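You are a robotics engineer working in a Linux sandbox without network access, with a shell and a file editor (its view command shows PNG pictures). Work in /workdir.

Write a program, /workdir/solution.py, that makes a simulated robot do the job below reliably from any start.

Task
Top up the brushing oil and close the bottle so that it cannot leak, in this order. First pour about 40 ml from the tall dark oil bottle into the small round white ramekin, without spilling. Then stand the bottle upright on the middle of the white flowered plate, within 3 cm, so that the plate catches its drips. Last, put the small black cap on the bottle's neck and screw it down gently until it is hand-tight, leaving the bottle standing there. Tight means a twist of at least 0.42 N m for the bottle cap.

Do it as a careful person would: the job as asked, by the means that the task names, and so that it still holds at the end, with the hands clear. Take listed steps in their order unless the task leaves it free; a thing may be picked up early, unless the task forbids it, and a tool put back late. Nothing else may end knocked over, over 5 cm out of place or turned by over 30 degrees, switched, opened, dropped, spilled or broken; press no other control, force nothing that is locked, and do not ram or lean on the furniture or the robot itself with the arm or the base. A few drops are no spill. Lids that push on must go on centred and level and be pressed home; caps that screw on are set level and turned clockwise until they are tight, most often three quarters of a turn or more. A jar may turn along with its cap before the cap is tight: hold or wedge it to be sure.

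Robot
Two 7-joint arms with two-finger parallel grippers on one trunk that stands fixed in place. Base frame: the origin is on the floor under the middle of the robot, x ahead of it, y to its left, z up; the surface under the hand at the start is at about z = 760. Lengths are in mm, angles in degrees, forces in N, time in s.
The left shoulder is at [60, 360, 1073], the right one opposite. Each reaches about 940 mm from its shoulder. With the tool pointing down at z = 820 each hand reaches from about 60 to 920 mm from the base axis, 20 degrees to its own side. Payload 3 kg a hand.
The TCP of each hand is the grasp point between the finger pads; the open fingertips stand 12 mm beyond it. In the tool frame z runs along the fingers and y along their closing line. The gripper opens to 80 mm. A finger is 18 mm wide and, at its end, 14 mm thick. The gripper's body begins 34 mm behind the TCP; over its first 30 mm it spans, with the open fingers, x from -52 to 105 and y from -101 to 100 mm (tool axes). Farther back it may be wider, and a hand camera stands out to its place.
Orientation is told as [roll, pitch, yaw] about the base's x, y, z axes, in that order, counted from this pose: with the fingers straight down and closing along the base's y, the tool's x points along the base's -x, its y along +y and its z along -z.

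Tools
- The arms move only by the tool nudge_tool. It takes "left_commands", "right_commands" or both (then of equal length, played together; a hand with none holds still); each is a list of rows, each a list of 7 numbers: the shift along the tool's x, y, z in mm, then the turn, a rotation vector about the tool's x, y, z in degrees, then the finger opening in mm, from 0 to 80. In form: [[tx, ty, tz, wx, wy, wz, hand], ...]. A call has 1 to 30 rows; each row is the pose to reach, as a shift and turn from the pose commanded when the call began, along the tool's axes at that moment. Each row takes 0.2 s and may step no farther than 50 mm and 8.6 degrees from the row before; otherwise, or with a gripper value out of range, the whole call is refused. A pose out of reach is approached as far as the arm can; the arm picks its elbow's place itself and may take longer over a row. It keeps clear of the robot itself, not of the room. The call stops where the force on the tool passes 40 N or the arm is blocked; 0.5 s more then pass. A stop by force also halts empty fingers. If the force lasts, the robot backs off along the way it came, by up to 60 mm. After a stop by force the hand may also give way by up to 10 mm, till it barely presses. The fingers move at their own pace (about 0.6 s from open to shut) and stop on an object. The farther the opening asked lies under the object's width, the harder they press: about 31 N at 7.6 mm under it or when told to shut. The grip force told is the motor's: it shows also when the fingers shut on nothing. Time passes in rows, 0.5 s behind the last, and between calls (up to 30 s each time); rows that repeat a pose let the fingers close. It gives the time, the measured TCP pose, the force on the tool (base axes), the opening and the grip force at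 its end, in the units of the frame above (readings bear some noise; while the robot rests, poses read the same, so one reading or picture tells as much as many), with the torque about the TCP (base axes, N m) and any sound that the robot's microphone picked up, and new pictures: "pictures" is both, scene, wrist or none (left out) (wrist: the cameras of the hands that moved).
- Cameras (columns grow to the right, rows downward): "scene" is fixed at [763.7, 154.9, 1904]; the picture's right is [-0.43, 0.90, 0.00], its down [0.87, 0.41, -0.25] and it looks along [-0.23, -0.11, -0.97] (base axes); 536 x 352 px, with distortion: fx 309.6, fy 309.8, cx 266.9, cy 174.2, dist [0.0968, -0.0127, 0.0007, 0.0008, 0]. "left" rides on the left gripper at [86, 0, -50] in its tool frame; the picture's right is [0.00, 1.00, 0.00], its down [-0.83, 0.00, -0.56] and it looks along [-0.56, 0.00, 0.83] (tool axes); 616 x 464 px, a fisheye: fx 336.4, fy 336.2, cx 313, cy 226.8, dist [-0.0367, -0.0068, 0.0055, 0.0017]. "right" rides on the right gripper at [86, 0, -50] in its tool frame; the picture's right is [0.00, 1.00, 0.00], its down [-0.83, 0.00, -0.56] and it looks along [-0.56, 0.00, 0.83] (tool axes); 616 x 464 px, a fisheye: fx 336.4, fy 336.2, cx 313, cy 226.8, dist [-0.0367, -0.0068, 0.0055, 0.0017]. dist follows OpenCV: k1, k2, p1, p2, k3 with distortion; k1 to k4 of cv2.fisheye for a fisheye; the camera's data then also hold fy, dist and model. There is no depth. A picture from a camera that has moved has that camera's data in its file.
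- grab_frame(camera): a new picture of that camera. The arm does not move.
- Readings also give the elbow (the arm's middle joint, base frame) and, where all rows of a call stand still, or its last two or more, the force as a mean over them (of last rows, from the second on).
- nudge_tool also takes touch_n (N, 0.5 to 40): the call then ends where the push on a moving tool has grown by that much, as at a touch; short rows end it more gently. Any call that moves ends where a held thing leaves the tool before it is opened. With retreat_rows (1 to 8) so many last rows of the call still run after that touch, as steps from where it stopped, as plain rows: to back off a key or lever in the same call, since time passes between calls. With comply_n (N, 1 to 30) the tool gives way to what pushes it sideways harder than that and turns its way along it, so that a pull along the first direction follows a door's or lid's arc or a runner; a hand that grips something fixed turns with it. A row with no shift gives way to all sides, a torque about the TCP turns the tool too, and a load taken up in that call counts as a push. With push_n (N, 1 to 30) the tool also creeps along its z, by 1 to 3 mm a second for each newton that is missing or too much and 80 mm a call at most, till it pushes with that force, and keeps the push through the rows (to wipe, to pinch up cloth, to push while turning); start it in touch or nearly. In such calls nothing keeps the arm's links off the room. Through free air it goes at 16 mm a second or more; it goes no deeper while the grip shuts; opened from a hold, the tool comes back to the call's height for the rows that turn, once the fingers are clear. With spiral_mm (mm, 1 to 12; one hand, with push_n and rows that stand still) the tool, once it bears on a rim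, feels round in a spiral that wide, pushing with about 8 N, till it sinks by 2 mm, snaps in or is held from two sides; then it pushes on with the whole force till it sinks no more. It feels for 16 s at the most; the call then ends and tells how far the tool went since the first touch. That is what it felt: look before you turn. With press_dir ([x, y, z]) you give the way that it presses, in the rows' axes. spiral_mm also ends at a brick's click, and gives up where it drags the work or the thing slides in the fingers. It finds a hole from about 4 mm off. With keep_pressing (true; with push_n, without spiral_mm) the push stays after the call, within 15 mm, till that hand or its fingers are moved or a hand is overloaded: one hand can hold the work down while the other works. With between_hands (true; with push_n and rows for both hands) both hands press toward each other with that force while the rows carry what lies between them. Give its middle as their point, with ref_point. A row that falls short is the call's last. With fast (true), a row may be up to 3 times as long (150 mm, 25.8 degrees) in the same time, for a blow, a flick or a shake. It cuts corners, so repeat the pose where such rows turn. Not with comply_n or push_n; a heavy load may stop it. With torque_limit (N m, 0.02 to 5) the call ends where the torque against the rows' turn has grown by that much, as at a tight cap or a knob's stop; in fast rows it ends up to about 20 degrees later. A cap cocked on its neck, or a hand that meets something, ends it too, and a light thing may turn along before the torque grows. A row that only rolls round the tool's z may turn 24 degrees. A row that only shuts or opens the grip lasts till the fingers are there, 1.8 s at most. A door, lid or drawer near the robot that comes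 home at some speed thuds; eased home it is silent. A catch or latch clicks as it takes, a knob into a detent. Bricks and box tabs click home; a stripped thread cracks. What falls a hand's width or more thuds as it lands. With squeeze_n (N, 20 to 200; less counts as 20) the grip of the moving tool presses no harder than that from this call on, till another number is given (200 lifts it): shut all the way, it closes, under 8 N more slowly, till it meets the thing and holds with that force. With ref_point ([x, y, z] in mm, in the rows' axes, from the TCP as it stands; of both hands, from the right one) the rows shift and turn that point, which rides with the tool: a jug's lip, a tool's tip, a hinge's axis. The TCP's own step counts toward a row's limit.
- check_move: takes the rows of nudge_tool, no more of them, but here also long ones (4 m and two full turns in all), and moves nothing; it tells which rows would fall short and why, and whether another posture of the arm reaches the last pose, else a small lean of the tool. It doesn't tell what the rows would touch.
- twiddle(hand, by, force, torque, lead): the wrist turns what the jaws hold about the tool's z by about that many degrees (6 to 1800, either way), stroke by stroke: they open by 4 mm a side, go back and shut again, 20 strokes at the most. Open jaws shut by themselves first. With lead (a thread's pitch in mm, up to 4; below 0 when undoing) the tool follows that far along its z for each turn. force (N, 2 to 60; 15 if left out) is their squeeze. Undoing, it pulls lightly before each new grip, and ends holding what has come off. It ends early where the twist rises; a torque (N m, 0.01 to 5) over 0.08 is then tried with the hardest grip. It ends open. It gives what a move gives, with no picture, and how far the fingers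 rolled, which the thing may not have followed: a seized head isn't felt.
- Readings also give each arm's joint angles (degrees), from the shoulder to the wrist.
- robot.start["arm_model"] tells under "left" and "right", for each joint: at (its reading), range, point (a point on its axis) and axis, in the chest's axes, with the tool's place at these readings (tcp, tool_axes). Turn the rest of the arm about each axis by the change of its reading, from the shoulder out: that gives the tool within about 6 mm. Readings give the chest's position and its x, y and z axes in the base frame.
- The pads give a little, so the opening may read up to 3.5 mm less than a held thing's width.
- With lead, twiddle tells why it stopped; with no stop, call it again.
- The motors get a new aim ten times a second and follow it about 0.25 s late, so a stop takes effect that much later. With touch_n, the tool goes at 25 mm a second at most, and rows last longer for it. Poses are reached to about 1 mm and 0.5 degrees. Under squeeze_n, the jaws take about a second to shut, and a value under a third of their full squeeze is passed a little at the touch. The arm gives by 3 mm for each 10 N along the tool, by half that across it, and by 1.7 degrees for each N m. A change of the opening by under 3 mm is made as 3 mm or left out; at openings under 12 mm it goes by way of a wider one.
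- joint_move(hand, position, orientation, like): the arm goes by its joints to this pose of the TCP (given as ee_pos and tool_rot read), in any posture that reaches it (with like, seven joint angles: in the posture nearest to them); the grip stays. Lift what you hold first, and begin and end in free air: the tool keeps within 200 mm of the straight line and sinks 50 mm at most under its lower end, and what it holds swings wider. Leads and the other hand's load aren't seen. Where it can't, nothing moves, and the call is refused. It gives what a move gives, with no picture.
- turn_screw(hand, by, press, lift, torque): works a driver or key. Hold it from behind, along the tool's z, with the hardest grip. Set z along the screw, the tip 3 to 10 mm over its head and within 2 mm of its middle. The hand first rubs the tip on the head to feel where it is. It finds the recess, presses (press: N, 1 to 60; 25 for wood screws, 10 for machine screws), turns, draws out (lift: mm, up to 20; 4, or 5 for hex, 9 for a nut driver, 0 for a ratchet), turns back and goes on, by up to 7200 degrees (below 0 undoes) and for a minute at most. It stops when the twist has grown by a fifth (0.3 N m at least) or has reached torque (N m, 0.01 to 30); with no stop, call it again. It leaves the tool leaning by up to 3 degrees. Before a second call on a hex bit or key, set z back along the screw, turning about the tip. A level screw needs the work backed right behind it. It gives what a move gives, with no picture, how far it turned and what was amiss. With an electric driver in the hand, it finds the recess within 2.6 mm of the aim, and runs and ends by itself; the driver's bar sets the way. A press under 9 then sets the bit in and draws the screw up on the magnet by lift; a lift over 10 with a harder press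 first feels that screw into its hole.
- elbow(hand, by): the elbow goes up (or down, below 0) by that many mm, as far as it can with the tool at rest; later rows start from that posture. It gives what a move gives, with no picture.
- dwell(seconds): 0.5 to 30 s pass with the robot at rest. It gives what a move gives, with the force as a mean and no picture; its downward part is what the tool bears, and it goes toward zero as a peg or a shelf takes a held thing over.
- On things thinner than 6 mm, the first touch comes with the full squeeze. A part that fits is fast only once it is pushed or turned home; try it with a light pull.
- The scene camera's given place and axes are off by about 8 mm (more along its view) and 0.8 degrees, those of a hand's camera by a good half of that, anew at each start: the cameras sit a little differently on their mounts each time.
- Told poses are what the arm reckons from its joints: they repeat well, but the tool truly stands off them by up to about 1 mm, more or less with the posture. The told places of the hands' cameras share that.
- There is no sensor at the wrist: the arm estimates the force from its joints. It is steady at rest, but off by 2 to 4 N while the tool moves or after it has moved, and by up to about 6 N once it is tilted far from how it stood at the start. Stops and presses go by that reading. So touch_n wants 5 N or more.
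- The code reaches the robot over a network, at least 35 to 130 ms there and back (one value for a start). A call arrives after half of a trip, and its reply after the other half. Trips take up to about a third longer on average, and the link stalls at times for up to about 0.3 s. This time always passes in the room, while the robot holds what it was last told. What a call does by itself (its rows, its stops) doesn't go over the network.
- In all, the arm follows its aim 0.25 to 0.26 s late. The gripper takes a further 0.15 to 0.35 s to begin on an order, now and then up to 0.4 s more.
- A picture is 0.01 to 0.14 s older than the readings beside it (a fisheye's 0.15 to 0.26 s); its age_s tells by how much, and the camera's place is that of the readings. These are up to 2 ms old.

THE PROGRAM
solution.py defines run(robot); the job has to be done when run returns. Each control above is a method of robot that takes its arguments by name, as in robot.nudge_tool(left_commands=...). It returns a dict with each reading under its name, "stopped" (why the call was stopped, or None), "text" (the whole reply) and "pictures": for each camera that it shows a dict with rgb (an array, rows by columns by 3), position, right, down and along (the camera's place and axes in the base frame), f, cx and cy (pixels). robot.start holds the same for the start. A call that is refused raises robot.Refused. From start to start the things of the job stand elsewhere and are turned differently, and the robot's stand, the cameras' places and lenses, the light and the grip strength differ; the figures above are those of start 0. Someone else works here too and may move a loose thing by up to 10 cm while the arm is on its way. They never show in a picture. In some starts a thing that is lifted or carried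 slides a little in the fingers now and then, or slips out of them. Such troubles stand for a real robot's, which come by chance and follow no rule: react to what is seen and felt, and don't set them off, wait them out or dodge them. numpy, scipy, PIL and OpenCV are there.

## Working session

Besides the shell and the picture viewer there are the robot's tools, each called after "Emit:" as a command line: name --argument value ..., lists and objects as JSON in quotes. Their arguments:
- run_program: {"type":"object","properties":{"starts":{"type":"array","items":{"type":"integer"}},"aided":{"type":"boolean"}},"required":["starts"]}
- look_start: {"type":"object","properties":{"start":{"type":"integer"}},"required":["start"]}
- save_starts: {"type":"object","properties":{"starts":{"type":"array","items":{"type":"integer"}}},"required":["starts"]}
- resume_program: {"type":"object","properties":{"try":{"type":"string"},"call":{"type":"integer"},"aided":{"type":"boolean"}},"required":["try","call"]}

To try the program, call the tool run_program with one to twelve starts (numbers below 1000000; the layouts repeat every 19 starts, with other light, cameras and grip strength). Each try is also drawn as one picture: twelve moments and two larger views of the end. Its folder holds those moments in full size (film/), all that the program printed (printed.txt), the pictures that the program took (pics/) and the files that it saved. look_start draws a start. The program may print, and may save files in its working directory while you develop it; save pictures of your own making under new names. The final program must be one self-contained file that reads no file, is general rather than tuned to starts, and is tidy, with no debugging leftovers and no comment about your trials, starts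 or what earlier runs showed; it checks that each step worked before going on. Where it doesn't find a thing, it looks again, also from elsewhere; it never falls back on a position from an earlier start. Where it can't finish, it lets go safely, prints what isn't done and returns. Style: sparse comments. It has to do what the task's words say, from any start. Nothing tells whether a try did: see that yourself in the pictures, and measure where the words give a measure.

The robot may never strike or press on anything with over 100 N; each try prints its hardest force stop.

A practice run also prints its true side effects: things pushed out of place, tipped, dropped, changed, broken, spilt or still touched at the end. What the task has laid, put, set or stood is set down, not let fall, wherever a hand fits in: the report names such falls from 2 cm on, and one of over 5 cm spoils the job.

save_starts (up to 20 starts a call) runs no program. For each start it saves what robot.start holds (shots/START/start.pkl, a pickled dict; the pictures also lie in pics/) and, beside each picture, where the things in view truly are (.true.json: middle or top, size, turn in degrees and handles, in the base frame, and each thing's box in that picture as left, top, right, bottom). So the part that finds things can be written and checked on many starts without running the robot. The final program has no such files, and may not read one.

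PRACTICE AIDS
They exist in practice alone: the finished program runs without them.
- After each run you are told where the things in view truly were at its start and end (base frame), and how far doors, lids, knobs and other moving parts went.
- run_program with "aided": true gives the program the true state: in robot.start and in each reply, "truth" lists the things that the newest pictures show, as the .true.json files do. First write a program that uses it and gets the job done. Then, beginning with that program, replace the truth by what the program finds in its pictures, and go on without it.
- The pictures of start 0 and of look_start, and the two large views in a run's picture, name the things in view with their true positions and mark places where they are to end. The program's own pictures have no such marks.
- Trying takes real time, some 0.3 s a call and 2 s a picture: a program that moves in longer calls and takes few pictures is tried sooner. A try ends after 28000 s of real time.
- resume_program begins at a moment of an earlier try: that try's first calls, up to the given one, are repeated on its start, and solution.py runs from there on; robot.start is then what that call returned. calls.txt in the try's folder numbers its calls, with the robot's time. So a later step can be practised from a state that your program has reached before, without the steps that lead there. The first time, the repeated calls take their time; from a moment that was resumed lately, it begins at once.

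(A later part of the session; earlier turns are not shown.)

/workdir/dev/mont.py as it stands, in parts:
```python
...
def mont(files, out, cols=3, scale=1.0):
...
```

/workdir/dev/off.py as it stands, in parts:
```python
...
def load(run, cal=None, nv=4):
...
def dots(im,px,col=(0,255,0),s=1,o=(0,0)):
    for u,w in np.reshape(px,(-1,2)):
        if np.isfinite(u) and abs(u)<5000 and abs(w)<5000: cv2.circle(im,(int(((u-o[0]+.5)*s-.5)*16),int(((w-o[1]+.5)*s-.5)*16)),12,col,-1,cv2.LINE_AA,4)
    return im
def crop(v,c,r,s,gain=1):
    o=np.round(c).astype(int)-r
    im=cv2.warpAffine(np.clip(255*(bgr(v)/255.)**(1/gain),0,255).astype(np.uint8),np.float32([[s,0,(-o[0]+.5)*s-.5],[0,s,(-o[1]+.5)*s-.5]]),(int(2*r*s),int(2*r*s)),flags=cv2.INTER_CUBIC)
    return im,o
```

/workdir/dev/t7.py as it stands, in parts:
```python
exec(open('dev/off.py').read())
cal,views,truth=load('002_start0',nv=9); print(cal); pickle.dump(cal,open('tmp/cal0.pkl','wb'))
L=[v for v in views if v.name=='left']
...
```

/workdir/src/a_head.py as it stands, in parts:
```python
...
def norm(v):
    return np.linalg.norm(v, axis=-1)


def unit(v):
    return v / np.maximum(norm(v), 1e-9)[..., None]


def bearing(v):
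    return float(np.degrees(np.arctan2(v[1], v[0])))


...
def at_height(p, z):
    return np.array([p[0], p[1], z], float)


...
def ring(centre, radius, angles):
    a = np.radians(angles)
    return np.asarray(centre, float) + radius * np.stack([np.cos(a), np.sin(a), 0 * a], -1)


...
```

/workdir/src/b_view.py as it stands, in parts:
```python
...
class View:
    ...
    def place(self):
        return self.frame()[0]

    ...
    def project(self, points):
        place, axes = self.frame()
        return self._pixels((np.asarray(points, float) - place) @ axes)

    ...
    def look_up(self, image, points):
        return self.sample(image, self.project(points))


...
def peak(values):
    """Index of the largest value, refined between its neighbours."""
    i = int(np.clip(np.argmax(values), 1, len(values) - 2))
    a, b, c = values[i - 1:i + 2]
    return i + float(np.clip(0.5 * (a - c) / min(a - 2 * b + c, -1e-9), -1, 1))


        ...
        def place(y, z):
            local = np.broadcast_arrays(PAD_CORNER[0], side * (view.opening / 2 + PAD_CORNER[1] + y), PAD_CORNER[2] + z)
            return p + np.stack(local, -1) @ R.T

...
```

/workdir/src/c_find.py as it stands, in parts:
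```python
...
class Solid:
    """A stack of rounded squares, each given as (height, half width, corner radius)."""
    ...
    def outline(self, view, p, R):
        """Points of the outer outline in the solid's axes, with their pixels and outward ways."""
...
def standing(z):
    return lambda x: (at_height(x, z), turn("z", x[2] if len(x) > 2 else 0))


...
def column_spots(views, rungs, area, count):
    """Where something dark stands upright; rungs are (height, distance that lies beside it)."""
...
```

```bash
cd /workdir && cat dev/off.py dev/lib0.py dev/kin0.py dev/t6.py dev/t8.py dev/mont.py
```

```text
import glob, pickle, time, sys, os
for f in sorted(glob.glob('/workdir/src/[a-y]*.py')): exec(compile(open(f).read(), f, 'exec'))
sys.path.insert(0,'/workdir/dev')
from mont import mont
np.set_printoptions(precision=2, suppress=True, linewidth=200)
def load(run, cal=None, nv=4):
    log = pickle.load(open(f'/workdir/runs/{run}/log.pkl','rb')); own=cal is None; cal = cal or {n:np.zeros(6) for n in (*HANDS,'scene')}; views=[]; truth={}; last=None
    for tag,o in log:
        if 'clock' in o: last=o
        for t in o.get('truth') or []: truth[t['name']]=t
        for n,p in o.get('pictures',{}).items():
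            v=View(n,p,cal[n],last); v.tag=tag; v.truth=dict(truth); v.o=last; views.append(v)
    if own:
        use={h:[v for v in views if v.name==h and v.opening>79][:nv] for h in HANDS}
        corners={h:agreed_corners(use[h]) for h in HANDS}
        fit_mounts(cal,corners); use=use['left']+use['right']
        for _ in range(2): fit_mounts(cal,corners,[f for f in (find_plate(use),find_ramekin(use),find_bottle(use)) if f])
    return cal,views,truth
def bgr(v): return np.ascontiguousarray(v.rgb[...,::-1]).astype(np.uint8)
def dots(im,px,col=(0,255,0),s=1,o=(0,0)):
    for u,w in np.reshape(px,(-1,2)):
        if np.isfinite(u) and abs(u)<5000 and abs(w)<5000: cv2.circle(im,(int(((u-o[0]+.5)*s-.5)*16),int(((w-o[1]+.5)*s-.5)*16)),12,col,-1,cv2.LINE_AA,4)
    return im
def crop(v,c,r,s,gain=1):
    o=np.round(c).astype(int)-r
    im=cv2.warpAffine(np.clip(255*(bgr(v)/255.)**(1/gain),0,255).astype(np.uint8),np.float32([[s,0,(-o[0]+.5)*s-.5],[0,s,(-o[1]+.5)*s-.5]]),(int(2*r*s),int(2*r*s)),flags=cv2.INTER_CUBIC)
    return im,o
import numpy as np, cv2, pickle, time
from scipy.spatial.transform import Rotation as Rot
np.set_printoptions(precision=2, suppress=True, linewidth=200)
R0 = np.diag([-1.0, 1.0, -1.0])
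def rot(axis, deg): return Rot.from_euler(axis, deg, degrees=True).as_matrix()
def rpy_to_R(rpy): return Rot.from_euler('xyz', rpy, degrees=True).as_matrix() @ R0
def R_to_rpy(R): return Rot.from_matrix(R @ R0.T).as_euler('xyz', degrees=True)
def down(yaw=0, pitch=0): return rot('z', yaw) @ rot('y', pitch) @ R0
def side(heading, tilt=0): return rot('z', heading) @ rot('y', tilt) @ np.array([[0,0,1.],[0,-1,0],[1,0,0]])
class Bot:
    def __init__(s, robot):
        s.r = robot; s.last = robot.start
        s.grip = {h: (80.0 if robot.start[h+'_grasp_force'] < 5 else 0.0) for h in ('left','right')}
        s.log = []
    def rec(s, out, tag=''):
        if 'left_ee_pos' in out: s.last = out
        s.log.append((tag, {k: (v if k != 'pictures' else {c: {a: b for a, b in p.items()} for c, p in v.items()}) for k, v in out.items()}))
        return out
    def save(s): pickle.dump(s.log, open('log.pkl', 'wb'))
    def pose(s, h): return np.array(s.last[h+'_ee_pos']), rpy_to_R(s.last[h+'_tool_rot'])
    def path(s, h, poses, grip=None, v=45, w=8, tag='', hold=0, **kw):
        if grip is not None: s.grip[h] = grip
        pts = []; p0, Ra = s.pose(h)
        for p, R in poses:
            p = np.array(p, float); rv = Rot.from_matrix(Ra.T @ R).as_rotvec()
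            n = max(1, int(np.ceil(max(np.linalg.norm(p-p0)/v, np.degrees(np.linalg.norm(rv))/w))))
            for i in range(1, n+1): pts.append((p0+(p-p0)*i/n, Ra @ Rot.from_rotvec(rv*i/n).as_matrix()))
            p0, Ra = p, R
        pts += [pts[-1]]*hold
        pics = kw.pop('pictures', None)
        while pts:
            chunk, pts = pts[:30], pts[30:]
            p0, Ra = s.pose(h)
            rows = [[*map(float, Ra.T @ (p-p0)), *map(float, Rot.from_matrix(Ra.T @ R).as_rotvec(degrees=True)), s.grip[h]] for p, R in chunk]
            k = dict(kw)
            if pics and not pts: k['pictures'] = pics
            out = s.rec(s.r.nudge_tool(**{h+'_commands': rows}, **k), tag)
            if out['stopped']:
                print('STOP', tag, out['stopped']); break
        return out
    def move(s, h, p, R=None, **kw): return s.path(h, [(p, s.pose(h)[1] if R is None else R)], **kw)
    def show(s, h, tag=''):
        o = s.last
        print(tag, o['clock'], o[h+'_ee_pos'], o[h+'_tool_rot'], 'F', o[h+'_contact_force'], 'T', o[h+'_torque'], 'w', o[h+'_gripper_width'], o[h+'_grasp_force'], 'q', o[h+'_joint angles'])
def look_pose(target, R, dist):
    along = R @ np.array([-0.5625, 0, 0.8268])
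    return np.array(target, float) - along*dist - R @ np.array([86, 0, -50.])
def skew(a): return np.array([[0,-a[2],a[1]],[a[2],0,-a[0]],[-a[1],a[0],0.]])
class Chain:
    def __init__(s, start, h):
        m = start['arm_model'][h]
        s.at = np.array(m['at']); s.lo, s.hi = np.array(m['range']).T
        c = np.array(start['chest position'])
        s.pt = np.array(m['point']) + c
        s.ax = np.array(m['axis']); s.ax /= np.linalg.norm(s.ax, axis=1)[:, None]
        s.tcp = np.array(m['tcp']) + c
        s.R = Rot.from_matrix(np.array(m['tool_axes']).T).as_matrix()
        s.K = np.array([skew(a) for a in s.ax]); s.K2 = s.K @ s.K
    def fk(s, q):
        q = np.atleast_2d(q); n = len(q); d = np.radians(q - s.at)
        R = np.tile(np.eye(3), (n,1,1)); t = np.zeros((n,3)); P = np.empty((n,7,3)); A = np.empty((n,7,3))
        for i in range(7):
            P[:,i] = R @ s.pt[i] + t; A[:,i] = R @ s.ax[i]
            R = R @ (np.eye(3) + np.sin(d[:,i])[:,None,None]*s.K[i] + (1-np.cos(d[:,i]))[:,None,None]*s.K2[i])
            t = P[:,i] - R @ s.pt[i]
        return R @ s.tcp + t, R @ s.R, P, A
    def ik(s, q, p, R, iters=8, W=None, margin=0):
        q = np.atleast_2d(q).astype(float).copy()
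        W = np.ones(7) if W is None else W
        for _ in range(iters):
            pc, Rc, P, A = s.fk(q)
            e = np.concatenate([(p-pc)/1000, Rot.from_matrix(R @ Rc.transpose(0,2,1)).as_rotvec()*0.3], 1)
            J = np.concatenate([np.cross(A, (pc[:,None]-P)/1000), A*0.3], 2).transpose(0,2,1)
            JW = J*W
            dq = (JW.transpose(0,2,1) @ np.linalg.solve(JW @ J.transpose(0,2,1) + 1e-4*np.eye(6), e[...,None]))[...,0]
            dq *= np.minimum(1, 0.4/(np.abs(dq).max(1, keepdims=True)+1e-9))
            q = np.clip(q + np.degrees(dq), s.lo+margin, s.hi-margin)
        pc, Rc, P, A = s.fk(q)
        err = np.linalg.norm(p-pc, axis=1) + 300*np.linalg.norm(Rot.from_matrix(R @ Rc.transpose(0,2,1)).as_rotvec(), axis=1)
        return q, err
def best_q(ch, p, R, sign=None, near=None, n=600, seed=0):
    rng=np.random.default_rng(seed)
    q,e = ch.ik(rng.uniform(ch.lo,ch.hi,(n,7)), np.array(p,float), R, 40)
    q=q[e<1]
    if sign: q=q[(q[:,4]*sign>0)&(q[:,5]>0)]
    if not len(q): return None
    _,_,P,_ = ch.fk(q)
    m = np.minimum(q-ch.lo,ch.hi-q).min(1); z = np.minimum(P[:,4,2]-70,P[:,3,2]-150)-760
    sc = np.minimum(m*3,z) + 0.05*P[:,3,2] - 0.1*abs(q[:,0])- 0.1*abs(q[:,2])
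    return q[sc.argmax()]
def tr(o,name):
    for t in o.get('truth') or []:
        if t['name']==name: return t
import warnings; warnings.filterwarnings('ignore')
def aim(target, az, zen, dist, off=20):
    R = down(az, -(zen-34.2+off))
    v = rot('z',az) @ np.array([np.sin(np.radians(zen)),0,-np.cos(np.radians(zen))])
    return np.array(target,float) - v*dist - R @ np.array([86,0,-50.]), R
def brief(o):
    return [l for l in o['text'].split('\n') if not l.startswith(('left_','right_','chest','clock'))]
exec(open('dev/off.py').read())
for run in sys.argv[1:]:
    cal,views,truth=load(run)
    use=[v for v in views if v.name!='scene'][:8]
    out=[]
    for name,f in [('plate',find_plate),('oil dish',find_ramekin),('bottle cap',find_cap),('olive oil bottle',find_bottle)]:
        t=time.time(); fit=f(use); T=truth.get(name); c=np.array(T.get('centre',T.get('top')))[:2] if T else 0
        out.append(f"{name[-6:]} "+(f"{fit.x[:2]-c} {fit.support:.2f}" if fit else 'NONE')+(f" yaw {wrap(fit.x[2]-T['yaw'],90):.1f}" if fit and len(fit.x)>2 else '')+f" {time.time()-t:.1f}s")
    print(run,' | '.join(out))
    print('    ',*[np.array([s for p,s in sp]) for sp in (disc_spots(use, paleness, 17, 89, 102, AREA),disc_spots(use, paleness, 45, 41.5, 51, AREA),disc_spots(use, darkness, 9, 11, 27, AREA),column_spots(use,[(h, 48) for h in (25, 80, 135, 200)] + [(h, 25) for h in (268, 280, 292)],AREA,3))])
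exec(open('dev/off.py').read())
ims=[]
for run in sys.argv[1:]:
    cal,views,truth=load(run)
    use=[v for v in views if v.name!='scene'][:8]
    b,p,r=find_bottle(use),find_plate(use),find_ramekin(use)
    t=time.time(); c=Clutter(use,b.p,p.p,r.p); print(round(time.time()-t,1),[(q[:2],round(s,2)) for q,s in column_spots(use, [(h, 42) for h in (40, 80, 120, 150)], AREA, 4)])
    ims.append(cv2.resize(cv2.applyColorMap(np.clip(c.heights*2.3,0,255).astype(np.uint8),cv2.COLORMAP_JET),None,fx=3,fy=3,interpolation=cv2.INTER_NEAREST))
mont(ims,'tmp/m.png',3)
import sys, glob, cv2, numpy as np, os
def mont(files, out, cols=3, scale=1.0):
    ims=[]
    for f in files:
        im=cv2.imread(f) if isinstance(f,str) else f
        if isinstance(f,str):
            c=np.zeros((464,616,3),np.uint8); c[:im.shape[0],:im.shape[1]]=im[:464,:616]; im=c
            cv2.putText(im,os.path.basename(f)[:-4],(5,20),0,0.6,(0,255,0),1)
        ims.append(cv2.resize(im,None,fx=scale,fy=scale,interpolation=cv2.INTER_AREA if scale<1 else cv2.INTER_CUBIC))
    while len(ims)%cols: ims.append(np.zeros_like(ims[0]))
    cv2.imwrite(out,np.vstack([np.hstack(ims[i:i+cols]) for i in range(0,len(ims),cols)]))
if __name__=='__main__':
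    mont(sys.argv[4:], sys.argv[1], int(sys.argv[2]), float(sys.argv[3]))
```

```bash
cd /workdir && for f in dev/e4.py dev/e5.py dev/e6.py dev/e7.py dev/e8.py dev/e9.py; do echo "### $f"; cat $f; done; ls runs/006_start0 runs/006_start0/pics runs/010_start20/pics
```

```text
### dev/e4.py
def run(robot):
    b = Bot(robot)
    ram=np.array([384,-246,850.]); az=120
    def pose(t,up=0):
        Rr=rot('z',az)@rot('y',t)@side(0); m=ram-rot('z',az)[:,0]*15; m[2]=max(m[2],760+306*np.cos(np.radians(t))+45)+up
        return m-Rr[:,0]*171,Rr
    pl,Rl = aim([384,-246,790],az+180-60,35,200,10)
    b.path('left',[(pl,Rl)],pictures='both'); b.show('left','obs')
    for k in range(6):
        o=b.rec(robot.dwell(seconds=[0.5,0.5,2,2,10,10][k])); print(o['clock'],o['right_mean force'])
    for t in [86,88,90,92]:
        o = b.move('right',*pose(t),tag=str(t))
        for k in range(9):
            b.rec(robot.grab_frame(camera='left'),str(t))
            o=b.rec(robot.dwell(seconds=[1,1,1,1,2,2,4,8,8][k]),str(t)); print(t,o['clock'],o['right_mean force'][2],o['right_torque'],o['right_tool_rot'][1])
    o = b.path('right',[pose(80),pose(75)],pictures='both')
    o=b.rec(robot.grab_frame(camera='left'),'end')
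    b.save()
### dev/e5.py
def brief(o):
    return [l for l in o['text'].split('\n') if not l.startswith(('left_','right_','chest','clock'))]
def run(robot):
    b = Bot(robot)
    p,R=b.pose('right')
    R=side(100)
    o = b.path('right',[(np.array([385,54,1000.])-R[:,2]*2,R),(np.array([385,54,912.])-R[:,2]*2,R)],v=30,w=5); b.show('right')
    o = b.move('right',np.array([385,54,890.])-R[:,2]*2,R,v=2,touch_n=7,pictures='scene'); b.show('right'); print(tr(o,'olive oil bottle'))
    p,_=b.pose('right')
    b.move('right',p,R,grip=80,hold=3)
    b.move('right',p+[0,0,70],R,v=20)
    o=b.move('right',p+[0,0,70],R,grip=0,hold=4,pictures='both'); b.show('right'); t=tr(o,'olive oil bottle'); print(t)
    Rl=down(-30)
    cap=np.array([850,230,775.])
    o=b.path('left',[([600,300,1200],Rl),([800,230,1050],Rl),(cap+[0,0,80],Rl)],pictures='wrist'); b.show('left')
    o=b.move('left',cap,Rl,v=15,grip=55,pictures='wrist'); b.show('left')
    o=b.move('left',cap,Rl,grip=0,hold=4,pictures='wrist'); b.show('left')
    o=b.move('left',cap+[0,0,80],Rl,v=15,pictures='wrist'); b.show('left'); print(tr(o,'bottle cap'))
    top=np.array([*t['centre'][:2],t['foot_top_z'][1]]); Rl=down(10)
    o=b.path('left',[([750,200,1150],Rl),(top+[0,0,80],Rl),(top+[0,0,30],Rl)],pictures='both'); b.show('left');print(tr(o,'bottle cap'))
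    b.save()
### dev/e6.py
def run(robot):
    b = Bot(robot)
    def rep(tag):
        g=robot.grab_frame(camera='left'); t=tr(g,'bottle cap'); robot.grab_frame(camera='right')
        print(tag,o['clock'],o['left_ee_pos'],o['left_tool_rot'],o['left_contact_force'],o['left_torque'][2],o['right_torque'][2],o['left_gripper_width'],t and (t['centre'],t['yaw'],t['tilt']),brief(o))
    p,R=b.pose('left')
    R=down(80)
    o=b.move('left',[386,53,1083],R,v=10); rep('above')
    o=b.move('left',[386,53,1060],R,v=1,touch_n=6); rep('touch')
    o=b.rec(robot.nudge_tool(left_commands=[[0,0,0,0,0,0,0]]*5,push_n=8)); rep('push')
    for k in range(4):
        o=b.rec(robot.nudge_tool(left_commands=[[0,0,0,0,0,8*i,0] for i in range(1,10)],push_n=8,torque_limit=0.6)); rep('turn')
        if o['stopped']: break
    o=b.rec(robot.twiddle(hand='left',by=720,force=25,torque=0.55,lead=3)); rep('twiddle')
    b.save()
### dev/e7.py
def run(robot):
    b = Bot(robot)
    def rep(tag):
        g=robot.grab_frame(camera='left'); t=tr(g,'bottle cap'); u=tr(g,'olive oil bottle')
        print(tag,o['left_ee_pos'][2],o['left_tool_rot'][2],o['left_contact_force'][2],'Tl',o['left_torque'][2],'Tr',o['right_torque'][2],t and (t['centre'][2],t['yaw'],u['yaw']),[x for x in brief(o) if 'allow' not in x])
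    p,R=b.pose('left')
    b.move('left',p,R,grip=48,hold=3)
    o=b.move('left',p,down(-100),w=20); o=b.move('left',p,down(30),w=20); rep('open')
    o=b.move('left',p,down(30),grip=0,hold=4); rep('shut')
    for k in range(22):
        o=b.rec(robot.nudge_tool(left_commands=[[0,0,0.04*i,0,0,4*i,0] for i in range(1,3)])); rep('turn')
    o=b.move('left',*b.pose('left'),grip=48,hold=3); rep('open')
    b.save()
### dev/e8.py
SURVEY=[{'left':((520,200,1220),0,25),'right':((440,-330,1220),0,25)},
        {'left':((740,270,1200),-85,5),'right':((700,-380,1200),75,5)},
        {'left':((520,300,1170),-35,-15),'right':((430,-430,1150),40,-15)}]
def run(robot):
    b = Bot(robot); b.rec(robot.start,'start')
    for st in SURVEY:
        d={}
        for h,(p,yaw,pitch) in st.items():
            p0,Ra=b.pose(h); d[h]=np.r_[Ra.T@(p-p0),Rot.from_matrix(Ra.T@down(yaw,pitch)).as_rotvec(degrees=True)]
        n=int(max(max(np.linalg.norm(v[:3])/45,np.linalg.norm(v[3:])/8) for v in d.values()))+1
        o=b.rec(robot.nudge_tool(pictures='both',**{h+'_commands':[[*map(float,v*min(i,n)/n),80] for i in range(1,n+4)] for h,v in d.items()}),'survey')
        if o['stopped']: print(o['stopped'])
    b.save()
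### dev/e9.py
def run(robot):
    b = Bot(robot); b.rec(robot.start)
    R=side(68); c=np.array([744.5,185,760.])-R[:,2]*2
    for H in [150,175,200]:
        b.move('right',c+[0,0,H],R,grip=80,v=15)
        b.move('right',c+[0,0,H],R,grip=0,hold=5,pictures='wrist')
        b.move('right',c+[0,0,H+60],R,v=10)
        out=[]
        for t in [20,35,50,62,62,0]:
            Rt=rot('z',68+t*0.6)@rot('y',t)@side(0)
            o=b.move('right',c+[-150,-120,H+130],Rt,v=25,w=5,hold=4,pictures='both')
            u=tr(o,'olive oil bottle'); out.append((t,u and u['tilt'],u and (Rt.T@(np.array(u['centre'])-o['right_ee_pos'])).round().tolist()))
        print(H,out)
        if out[-1][1]>6: break
        b.move('right',c+[0,0,H+30],R,v=25); b.move('right',c+[0,0,H-1],R,v=3,touch_n=8); b.move('right',*b.pose('right'),grip=80,hold=4)
    b.save()
runs/006_start0:
calls.txt
film
film.png
log.pkl
pics
printed.txt
solution.py

runs/006_start0/pics:
045_left.json
045_left.png
046_left.json
046_left.png
046_scene.json
046_scene.png
057_left.json
057_left.png
059_left.json
059_left.png
061_left.json
061_left.png
064_left.json
064_left.png
066_left.json
066_left.png
068_left.json
068_left.png
071_left.json
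071_left.png
073_left.json
073_left.png
076_left.json
076_left.png
080_left.json
080_left.png
082_left.json
082_left.png
084_left.json
084_left.png
086_left.json
086_left.png
089_left.json
089_left.png
091_left.json
091_left.png
093_left.json
093_left.png
096_left.json
096_left.png
099_left.json
099_left.png
103_left.json
103_left.png
105_left.json
105_left.png
107_left.json
107_left.png
109_left.json
109_left.png
111_left.json
111_left.png
114_left.json
114_left.png
116_left.json
116_left.png
118_left.json
118_left.png
121_left.json
121_left.png
125_left.json
125_left.png
127_left.json
127_left.png
129_left.json
129_left.png
131_left.json
131_left.png
133_left.json
133_left.png
135_left.json
135_left.png
138_left.json
138_left.png
140_left.json
140_left.png
143_left.json
143_left.png
145_right.json
145_right.png
145_scene.json
145_scene.png
146_left.json
146_left.png

runs/010_start20/pics:
000_left.json
000_left.png
000_right.json
000_right.png
000_scene.json
000_scene.png
001_left.json
001_left.png
001_right.json
001_right.png
001_scene.json
001_scene.png
002_left.json
002_left.png
002_right.json
002_right.png
002_scene.json
002_scene.png
003_left.json
003_left.png
003_right.json
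003_right.png
003_scene.json
003_scene.png
```

View /workdir/start0/pics/000_scene.png

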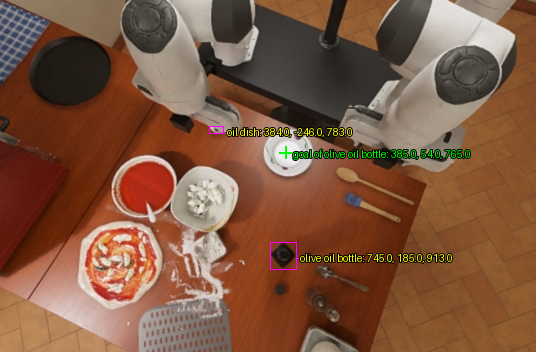

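```bash
cd /workdir && cat runs/006_start0/printed.txt | head -60; cat > dev/t9.py <<'EOF'
exec(open('dev/off.py').read())
cal=pickle.load(open('tmp/cal0.pkl','rb'))
cal,views,truth=load('006_start0',cal)
L=[v for v in views if v.name=='left']
print(len(L),truth.get('oil dish'))
ims=[]
for i in [0,9,12,15,17,18,20,22,24,27,30,37]:
    v=L[i]; c=v.project([384,-246,795]); im,o=crop(v,c,85,2.2)
    cv2.putText(im,f"{i} {v.tag} {v.o['clock']}",(5,20),0,0.6,(0,255,0),1); ims.append(im)
mont(ims,'tmp/m.png',4)
EOF
python3 dev/t9.py
```

```text
obs 48.7 [395.3, -227.1, 922.4] [0.0, -10.6, -120.1] F [0.2, 0.9, -0.9] T [-0.24, 0.05, -0.04] w 80.0 0.1 q [54.2, 29.2, 4.9, 101.7, 9.8, 44.5, -68.4]
49.7 [-0.13, 2.38, -8.74]
50.8 [-0.13, 2.39, -8.78]
53.3 [-0.14, 2.4, -8.8]
55.9 [-0.18, 2.41, -8.82]
66.4 [-0.18, 2.4, -8.8]
77.0 [-0.21, 2.42, -8.78]
86 79.3 -8.14 [-0.12, 0.16, -0.2] 3.7
86 80.9 -8.14 [-0.13, 0.15, -0.18] 3.7
86 82.5 -8.15 [-0.14, 0.16, -0.2] 3.7
86 84.1 -8.16 [-0.13, 0.16, -0.2] 3.7
86 86.7 -8.19 [-0.12, 0.16, -0.19] 3.7
86 89.3 -8.16 [-0.14, 0.16, -0.2] 3.7
86 93.9 -8.15 [-0.14, 0.16, -0.2] 3.7
86 102.5 -8.14 [-0.14, 0.17, -0.2] 3.7
86 111.1 -8.12 [-0.13, 0.18, -0.19] 3.7
88 113.4 -9.0 [0.11, -0.04, -0.18] 2.3
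88 115.0 -8.97 [0.1, -0.05, -0.18] 2.3
88 116.6 -8.94 [0.11, -0.05, -0.18] 2.3
88 118.2 -8.91 [0.1, -0.04, -0.18] 2.3
88 120.8 -8.9 [0.12, -0.04, -0.17] 2.3
88 123.4 -8.87 [0.09, -0.05, -0.18] 2.3
88 128.0 -8.78 [0.1, -0.05, -0.17] 2.3
88 136.6 -8.77 [0.09, -0.05, -0.19] 2.3
88 145.2 -8.72 [0.09, -0.03, -0.16] 2.3
90 147.6 -7.54 [-0.17, -0.01, -0.06] 0.0
90 149.2 -7.39 [-0.16, 0.01, -0.05] 0.0
90 150.8 -7.3 [-0.15, -0.03, -0.06] 0.0
90 152.4 -7.26 [-0.16, -0.01, -0.06] 0.0
90 155.0 -7.14 [-0.15, 0.0, -0.04] 0.0
90 157.6 -7.06 [-0.17, 0.01, -0.04] 0.0
90 162.2 -6.97 [-0.16, 0.01, -0.04] 0.0
90 170.8 -6.86 [-0.15, 0.0, -0.04] 0.0
90 179.4 -6.83 [-0.16, 0.01, -0.04] 0.0
92 181.7 -5.78 [-0.22, -0.11, -0.16] -2.1
92 183.3 -5.65 [-0.21, -0.13, -0.15] -2.1
92 184.9 -5.56 [-0.21, -0.11, -0.16] -2.1
92 186.5 -5.48 [-0.19, -0.11, -0.14] -2.1
92 189.1 -5.4 [-0.2, -0.1, -0.17] -2.1
92 191.7 -5.37 [-0.21, -0.12, -0.17] -2.1
92 196.3 -5.31 [-0.2, -0.09, -0.16] -2.1
92 204.9 -5.23 [-0.21, -0.1, -0.16] -2.1
92 213.5 -5.2 [-0.22, -0.09, -0.15] -2.1
38 {'name': 'oil dish', 'centre': [384.0, -246.0, 783.0], 'size': [90.0, 88.0, 46.0], 'yaw': 65.0, 'tilt': 0, 'foot_top_z': [760.0, 806.0]}
```

View /workdir/tmp/m.png

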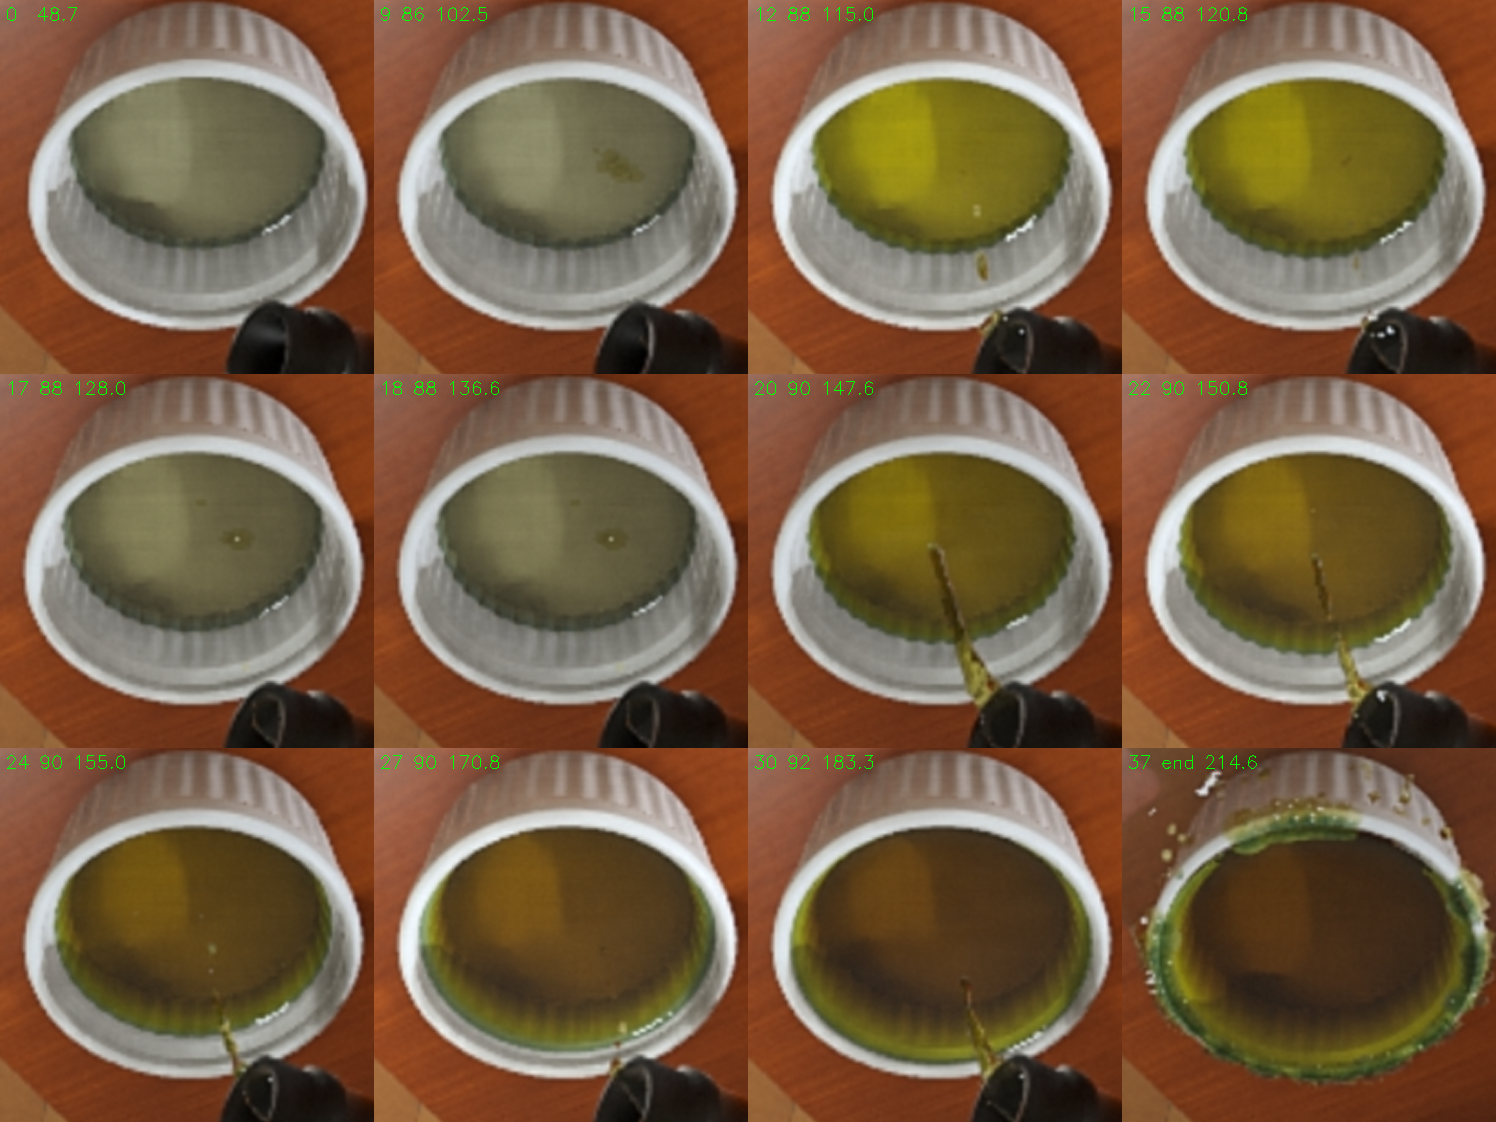

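```bash
cd /workdir && cat > dev/t10.py <<'EOF'
exec(open('dev/off.py').read())
cal=pickle.load(open('tmp/cal0.pkl','rb'))
cal,views,truth=load('006_start0',cal)
L=[v for v in views if v.name=='left']
v=L[0]
f=Fit(RIM,[v],standing(TABLE),[384,-246],[30,30]); print(f.p,f.support)
f3=Fit(RIM,[v],lambda x:(x,np.eye(3)),[384,-246,760],[30,30,30]); print(f3.p,f3.support)
c=f.p
far=bearing(c-v.place)
def edge(v,r,z):
    ang=far+np.arange(-75,76,2.0)
    zs=np.arange(2,46,0.2)
    blue=cv2.GaussianBlur(v.rgb[...,2],(0,0),0.7)
    pts=ring(c,r,ang)[:,None]+zs[:,None]*UP
    val,clear=v.look_up(blue,pts)
    val=np.log(val+20)
    d=ndimage.gaussian_filter1d(val,3,axis=1,order=1)
    d*=abs(zs-z)<5
    k=np.array([peak(x) for x in d])
    zz=zs[0]+0.2*k
    return ring(c,r,ang)+zz[:,None]*UP
r,z=37.5,10
ims=[]
for i,v in enumerate(L[:33]):
    for it in range(3):
        P=edge(v,r,z); rays=unit(P-v.place)
        def res(x):
            q=v.place+rays*((TABLE+x[1]-v.place[2])/rays[:,2:])
            return norm(q[:,:2]-c[:2])-x[0]
        s=least_squares(res,[r,z],loss='cauchy',f_scale=0.5); r,z=s.x
    def zfix(r0): return least_squares(lambda x:res([r0,x[0]]),[z],loss='cauchy',f_scale=.5).x[0]
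    print(i,v.tag,v.o['clock'],v.o.get('right_mean force',[0,0,0])[2],round(r,2),round(z,2),'z@38',round(zfix(38),2),round(np.median(abs(res(s.x))),2))
    if i in (0,15,20,22,24,27):
        im,o=crop(v,v.project([384,-246,795]),85,3); dots(im,v.project(P),(0,0,255),3,o); dots(im,v.project(ring(c+46*UP,43.5,np.arange(0,360,10))),(0,255,0),3,o); ims.append(im)
mont(ims,'tmp/m.png',3)
EOF
python3 dev/t10.py
```

```text
[ 385.23 -248.33  760.  ] 0.8870967741935484
[ 386.23 -247.19  762.56] 0.9365079365079365
0  48.7 0 38.2 15.08 z@38 15.34 0.26
1 86 77.7 0 38.14 14.92 z@38 15.1 0.33
2 86 79.3 -8.14 38.17 15.28 z@38 15.5 0.43
3 86 80.9 -8.14 37.85 15.69 z@38 15.5 0.43
4 86 82.5 -8.15 38.21 15.28 z@38 15.55 0.41
5 86 84.1 -8.16 38.22 15.26 z@38 15.54 0.43
6 86 86.7 -8.19 38.24 15.23 z@38 15.55 0.42
7 86 89.3 -8.16 38.19 15.19 z@38 15.44 0.41
8 86 93.9 -8.15 38.22 15.27 z@38 15.56 0.44
9 86 102.5 -8.14 38.28 15.1 z@38 15.46 0.41
10 88 111.8 0 37.86 15.57 z@38 15.39 0.34
11 88 113.4 -9.0 36.9 18.03 z@38 16.58 0.41
12 88 115.0 -8.97 37.77 17.69 z@38 17.39 0.42
13 88 116.6 -8.94 37.79 18.38 z@38 18.11 0.4
14 88 118.2 -8.91 37.86 18.87 z@38 18.7 0.48
15 88 120.8 -8.9 37.71 19.49 z@38 19.13 0.49
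16 88 123.4 -8.87 37.76 20.09 z@38 19.77 0.45
17 88 128.0 -8.78 37.71 19.76 z@38 19.41 0.4
18 88 136.6 -8.77 37.91 19.59 z@38 19.49 0.38
19 90 146.0 0 38.3 19.31 z@38 19.72 0.52
20 90 147.6 -7.54 38.16 24.28 z@38 24.49 0.46
21 90 149.2 -7.39 38.31 27.3 z@38 27.71 0.58
22 90 150.8 -7.3 38.52 29.4 z@38 30.0 0.64
23 90 152.4 -7.26 38.23 31.46 z@38 31.71 0.59
24 90 155.0 -7.14 38.22 33.69 z@38 33.93 0.57
25 90 157.6 -7.06 39.39 34.04 z@38 35.49 0.42
26 90 162.2 -6.97 39.89 35.74 z@38 37.76 0.5
27 90 170.8 -6.86 41.07 37.73 z@38 41.02 0.34
28 92 180.1 0 40.12 37.57 z@38 39.9 0.23
29 92 181.7 -5.78 41.24 40.14 z@38 43.6 0.41
30 92 183.3 -5.65 38.42 44.96 z@38 45.43 0.1
31 92 184.9 -5.56 38.12 45.03 z@38 45.16 0.05
32 92 186.5 -5.48 39.39 39.32 z@38 40.8 0.65
```

View /workdir/tmp/m.png

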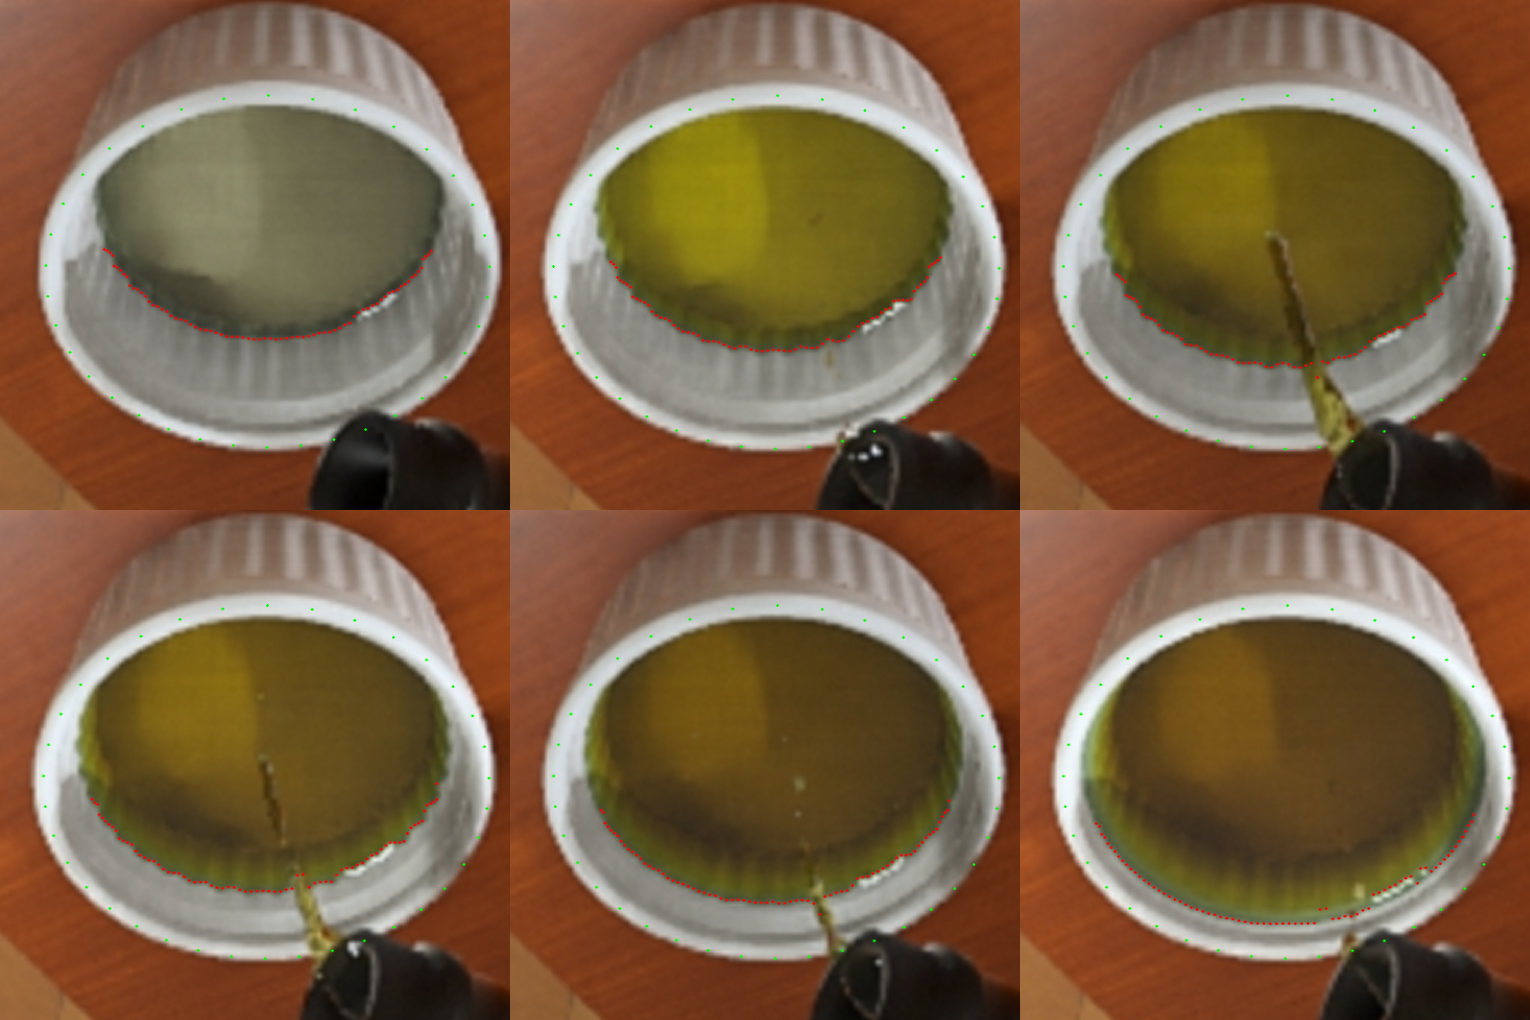

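```bash
cd /workdir && python3 dev/t8.py 010_start20 010_start21 010_start22 010_start27 010_start34 010_start35 && python3 dev/mont.py tmp/m2.png 3 0.8 runs/010_start27/pics/00[123]_left.png runs/010_start27/pics/00[123]_right.png
```

```text
0.2 [(array([812., -38.]), 0.46), (array([764., 154.]), 0.36), (array([404., 146.]), 0.17), (array([ 436., -470.]), 0.16)]
0.2 [(array([836., -62.]), 0.5), (array([764., 202.]), 0.32), (array([540., -46.]), 0.13), (array([ 948., -182.]), 0.12)]
0.2 [(array([764., -30.]), 0.47), (array([708., 146.]), 0.32), (array([ 156., -438.]), 0.17), (array([ 204., -318.]), 0.12)]
0.2 [(array([876., -62.]), 0.49), (array([820., 202.]), 0.35), (array([452., 194.]), 0.18), (array([ 820., -134.]), 0.16)]
0.2 [(array([692.,  66.]), 0.41), (array([764., 202.]), 0.18), (array([404., 194.]), 0.18), (array([ 196., -310.]), 0.15)]
0.2 [(array([828., -78.]), 0.49), (array([764., 202.]), 0.35), (array([412., 194.]), 0.2), (array([ 180., -430.]), 0.12)]
```

View /workdir/tmp/m.png

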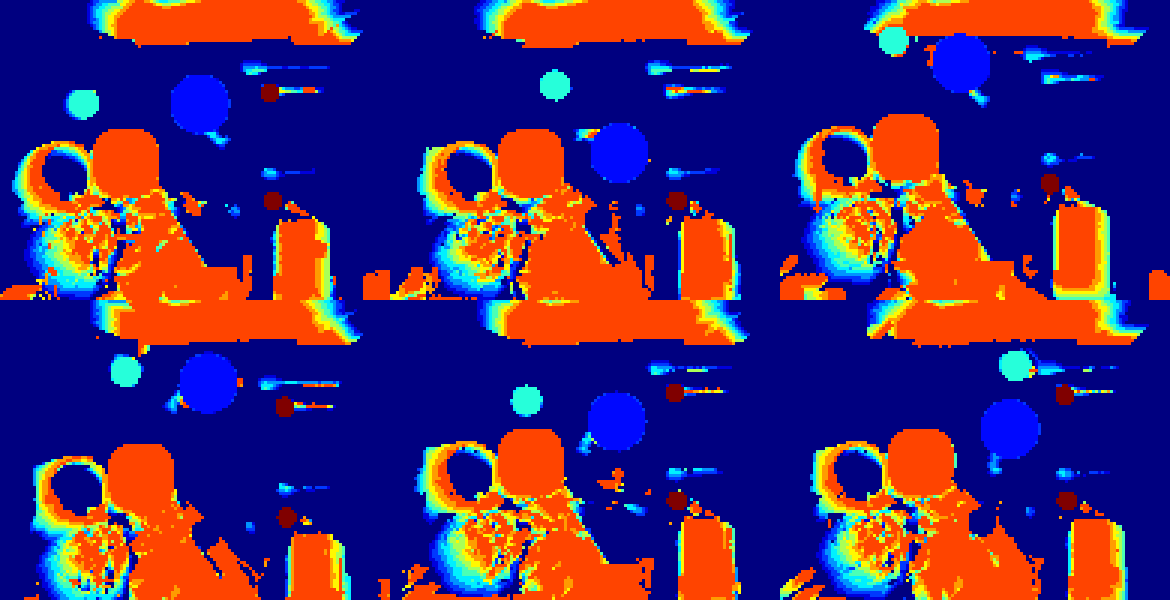

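View /workdir/tmp/m2.png

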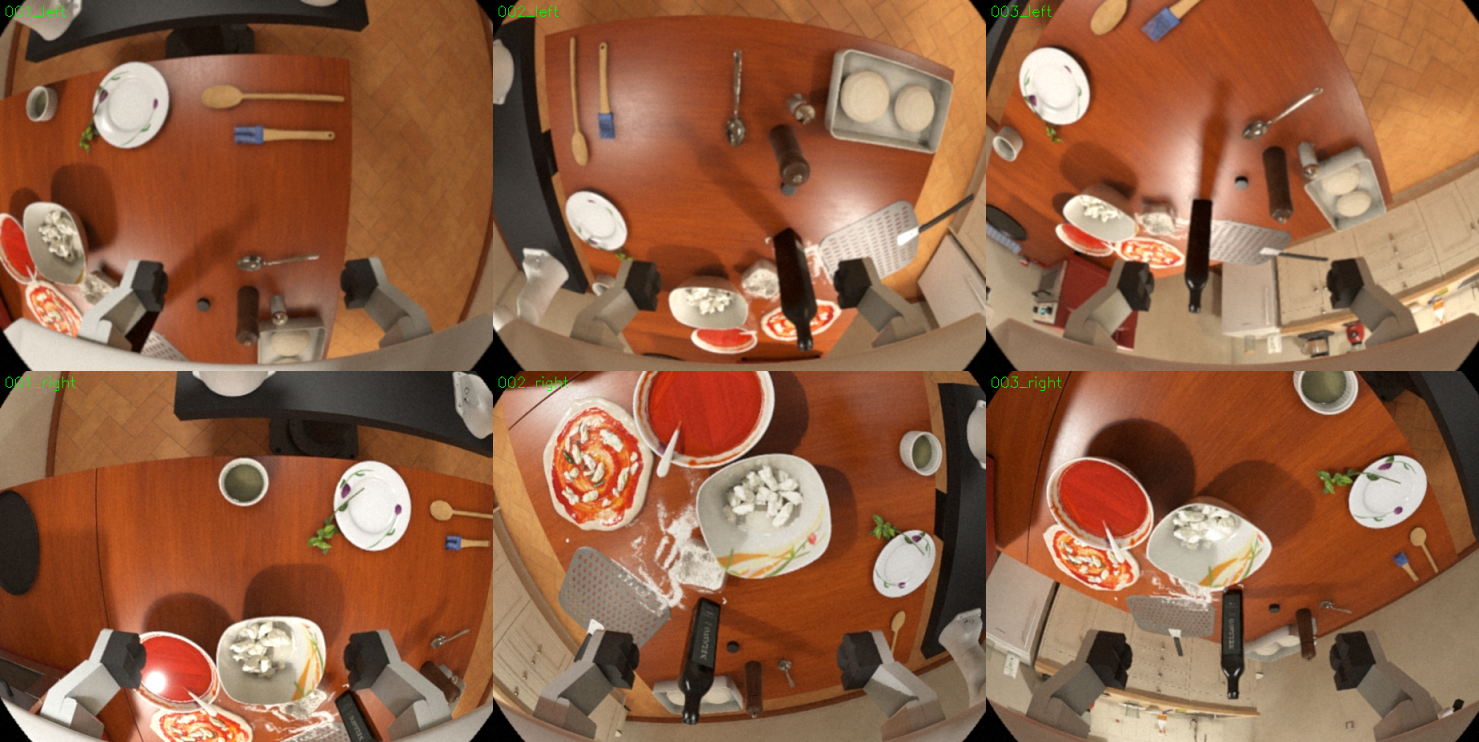

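```bash
cd /workdir && cat > dev/t11.py <<'EOF'
exec(open('dev/off.py').read())
MILL = Solid([(0, 27.5, 27.5), (20, 27.5, 27.5), (70, 24, 24), (125, 25, 25), (155, 26, 26), (168, 17, 17)], darkness)
ims=[]
for run in sys.argv[1:]:
    cal,views,truth=load(run)
    use=[v for v in views if v.name!='scene'][:8]
    T=truth['pepper mill']; c=np.array(T['centre'])
    out=[]
    for p,s in column_spots(use, [(h, 42) for h in (40, 80, 120, 150)], AREA, 4):
        f=Fit(MILL,use,standing(TABLE),p[:2],[20,20],(10,6,4))
        out.append(f"{p[:2]} s{s:.2f} sup{f.support:.2f} err{f.p[:2]-c[:2]}")
    print(run,*out,sep='\n   ')
    if len(ims)<16:
      for v in use:
        im,o=crop(v,v.project(c),70,2,1.5); pts,px,_=MILL.outline(v,at_height(c,760),np.eye(3)); dots(im,px[::3],(0,255,0),2,o); ims.append(im)
mont(ims,'tmp/m.png',6,0.9)
EOF
python3 dev/t11.py 010_start34 010_start20 010_start21 010_start22 010_start27  010_start35
```

```text
010_start34
   [692.  66.] s0.41 sup0.47 err[ -76.   -119.84]
   [764. 202.] s0.18 sup0.77 err[ 0.63 -0.07]
   [404. 194.] s0.18 sup0.28 err[-378.11    7.31]
   [ 196. -310.] s0.15 sup0.20 err[-569.31 -492.3 ]
010_start20
   [812. -38.] s0.46 sup0.47 err[  42.25 -181.74]
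   [764. 154.] s0.36 sup0.88 err[-1.03  0.79]
   [404. 146.] s0.17 sup0.28 err[-377.27    4.78]
   [ 436. -470.] s0.16 sup0.23 err[-333.97 -606.72]
010_start21
   [836. -62.] s0.50 sup0.50 err[  56.73 -248.16]
   [764. 202.] s0.32 sup0.84 err[-2.36  0.01]
   [540. -46.] s0.13 sup0.19 err[-215.69 -223.01]
   [ 948. -182.] s0.12 sup0.30 err[ 187.58 -368.22]
010_start22
   [764. -30.] s0.47 sup0.48 err[  45.1  -182.15]
   [708. 146.] s0.32 sup0.89 err[1.85 0.03]
   [ 156. -438.] s0.17 sup0.32 err[-570.94 -575.31]
   [ 204. -318.] s0.12 sup0.16 err[-528.29 -449.19]
010_start27
   [876. -62.] s0.49 sup0.58 err[  53.1  -258.16]
   [820. 202.] s0.35 sup0.89 err[ 1.83 -0.28]
   [452. 194.] s0.18 sup0.24 err[-361.42    7.39]
   [ 820. -134.] s0.16 sup0.26 err[ -15.49 -317.53]
010_start35
   [828. -78.] s0.49 sup0.44 err[  60.02 -265.99]
   [764. 202.] s0.35 sup0.90 err[ 0.54 -0.09]
   [412. 194.] s0.20 sup0.27 err[-376.54    5.83]
   [ 180. -430.] s0.12 sup0.23 err[-603.   -608.21]
```

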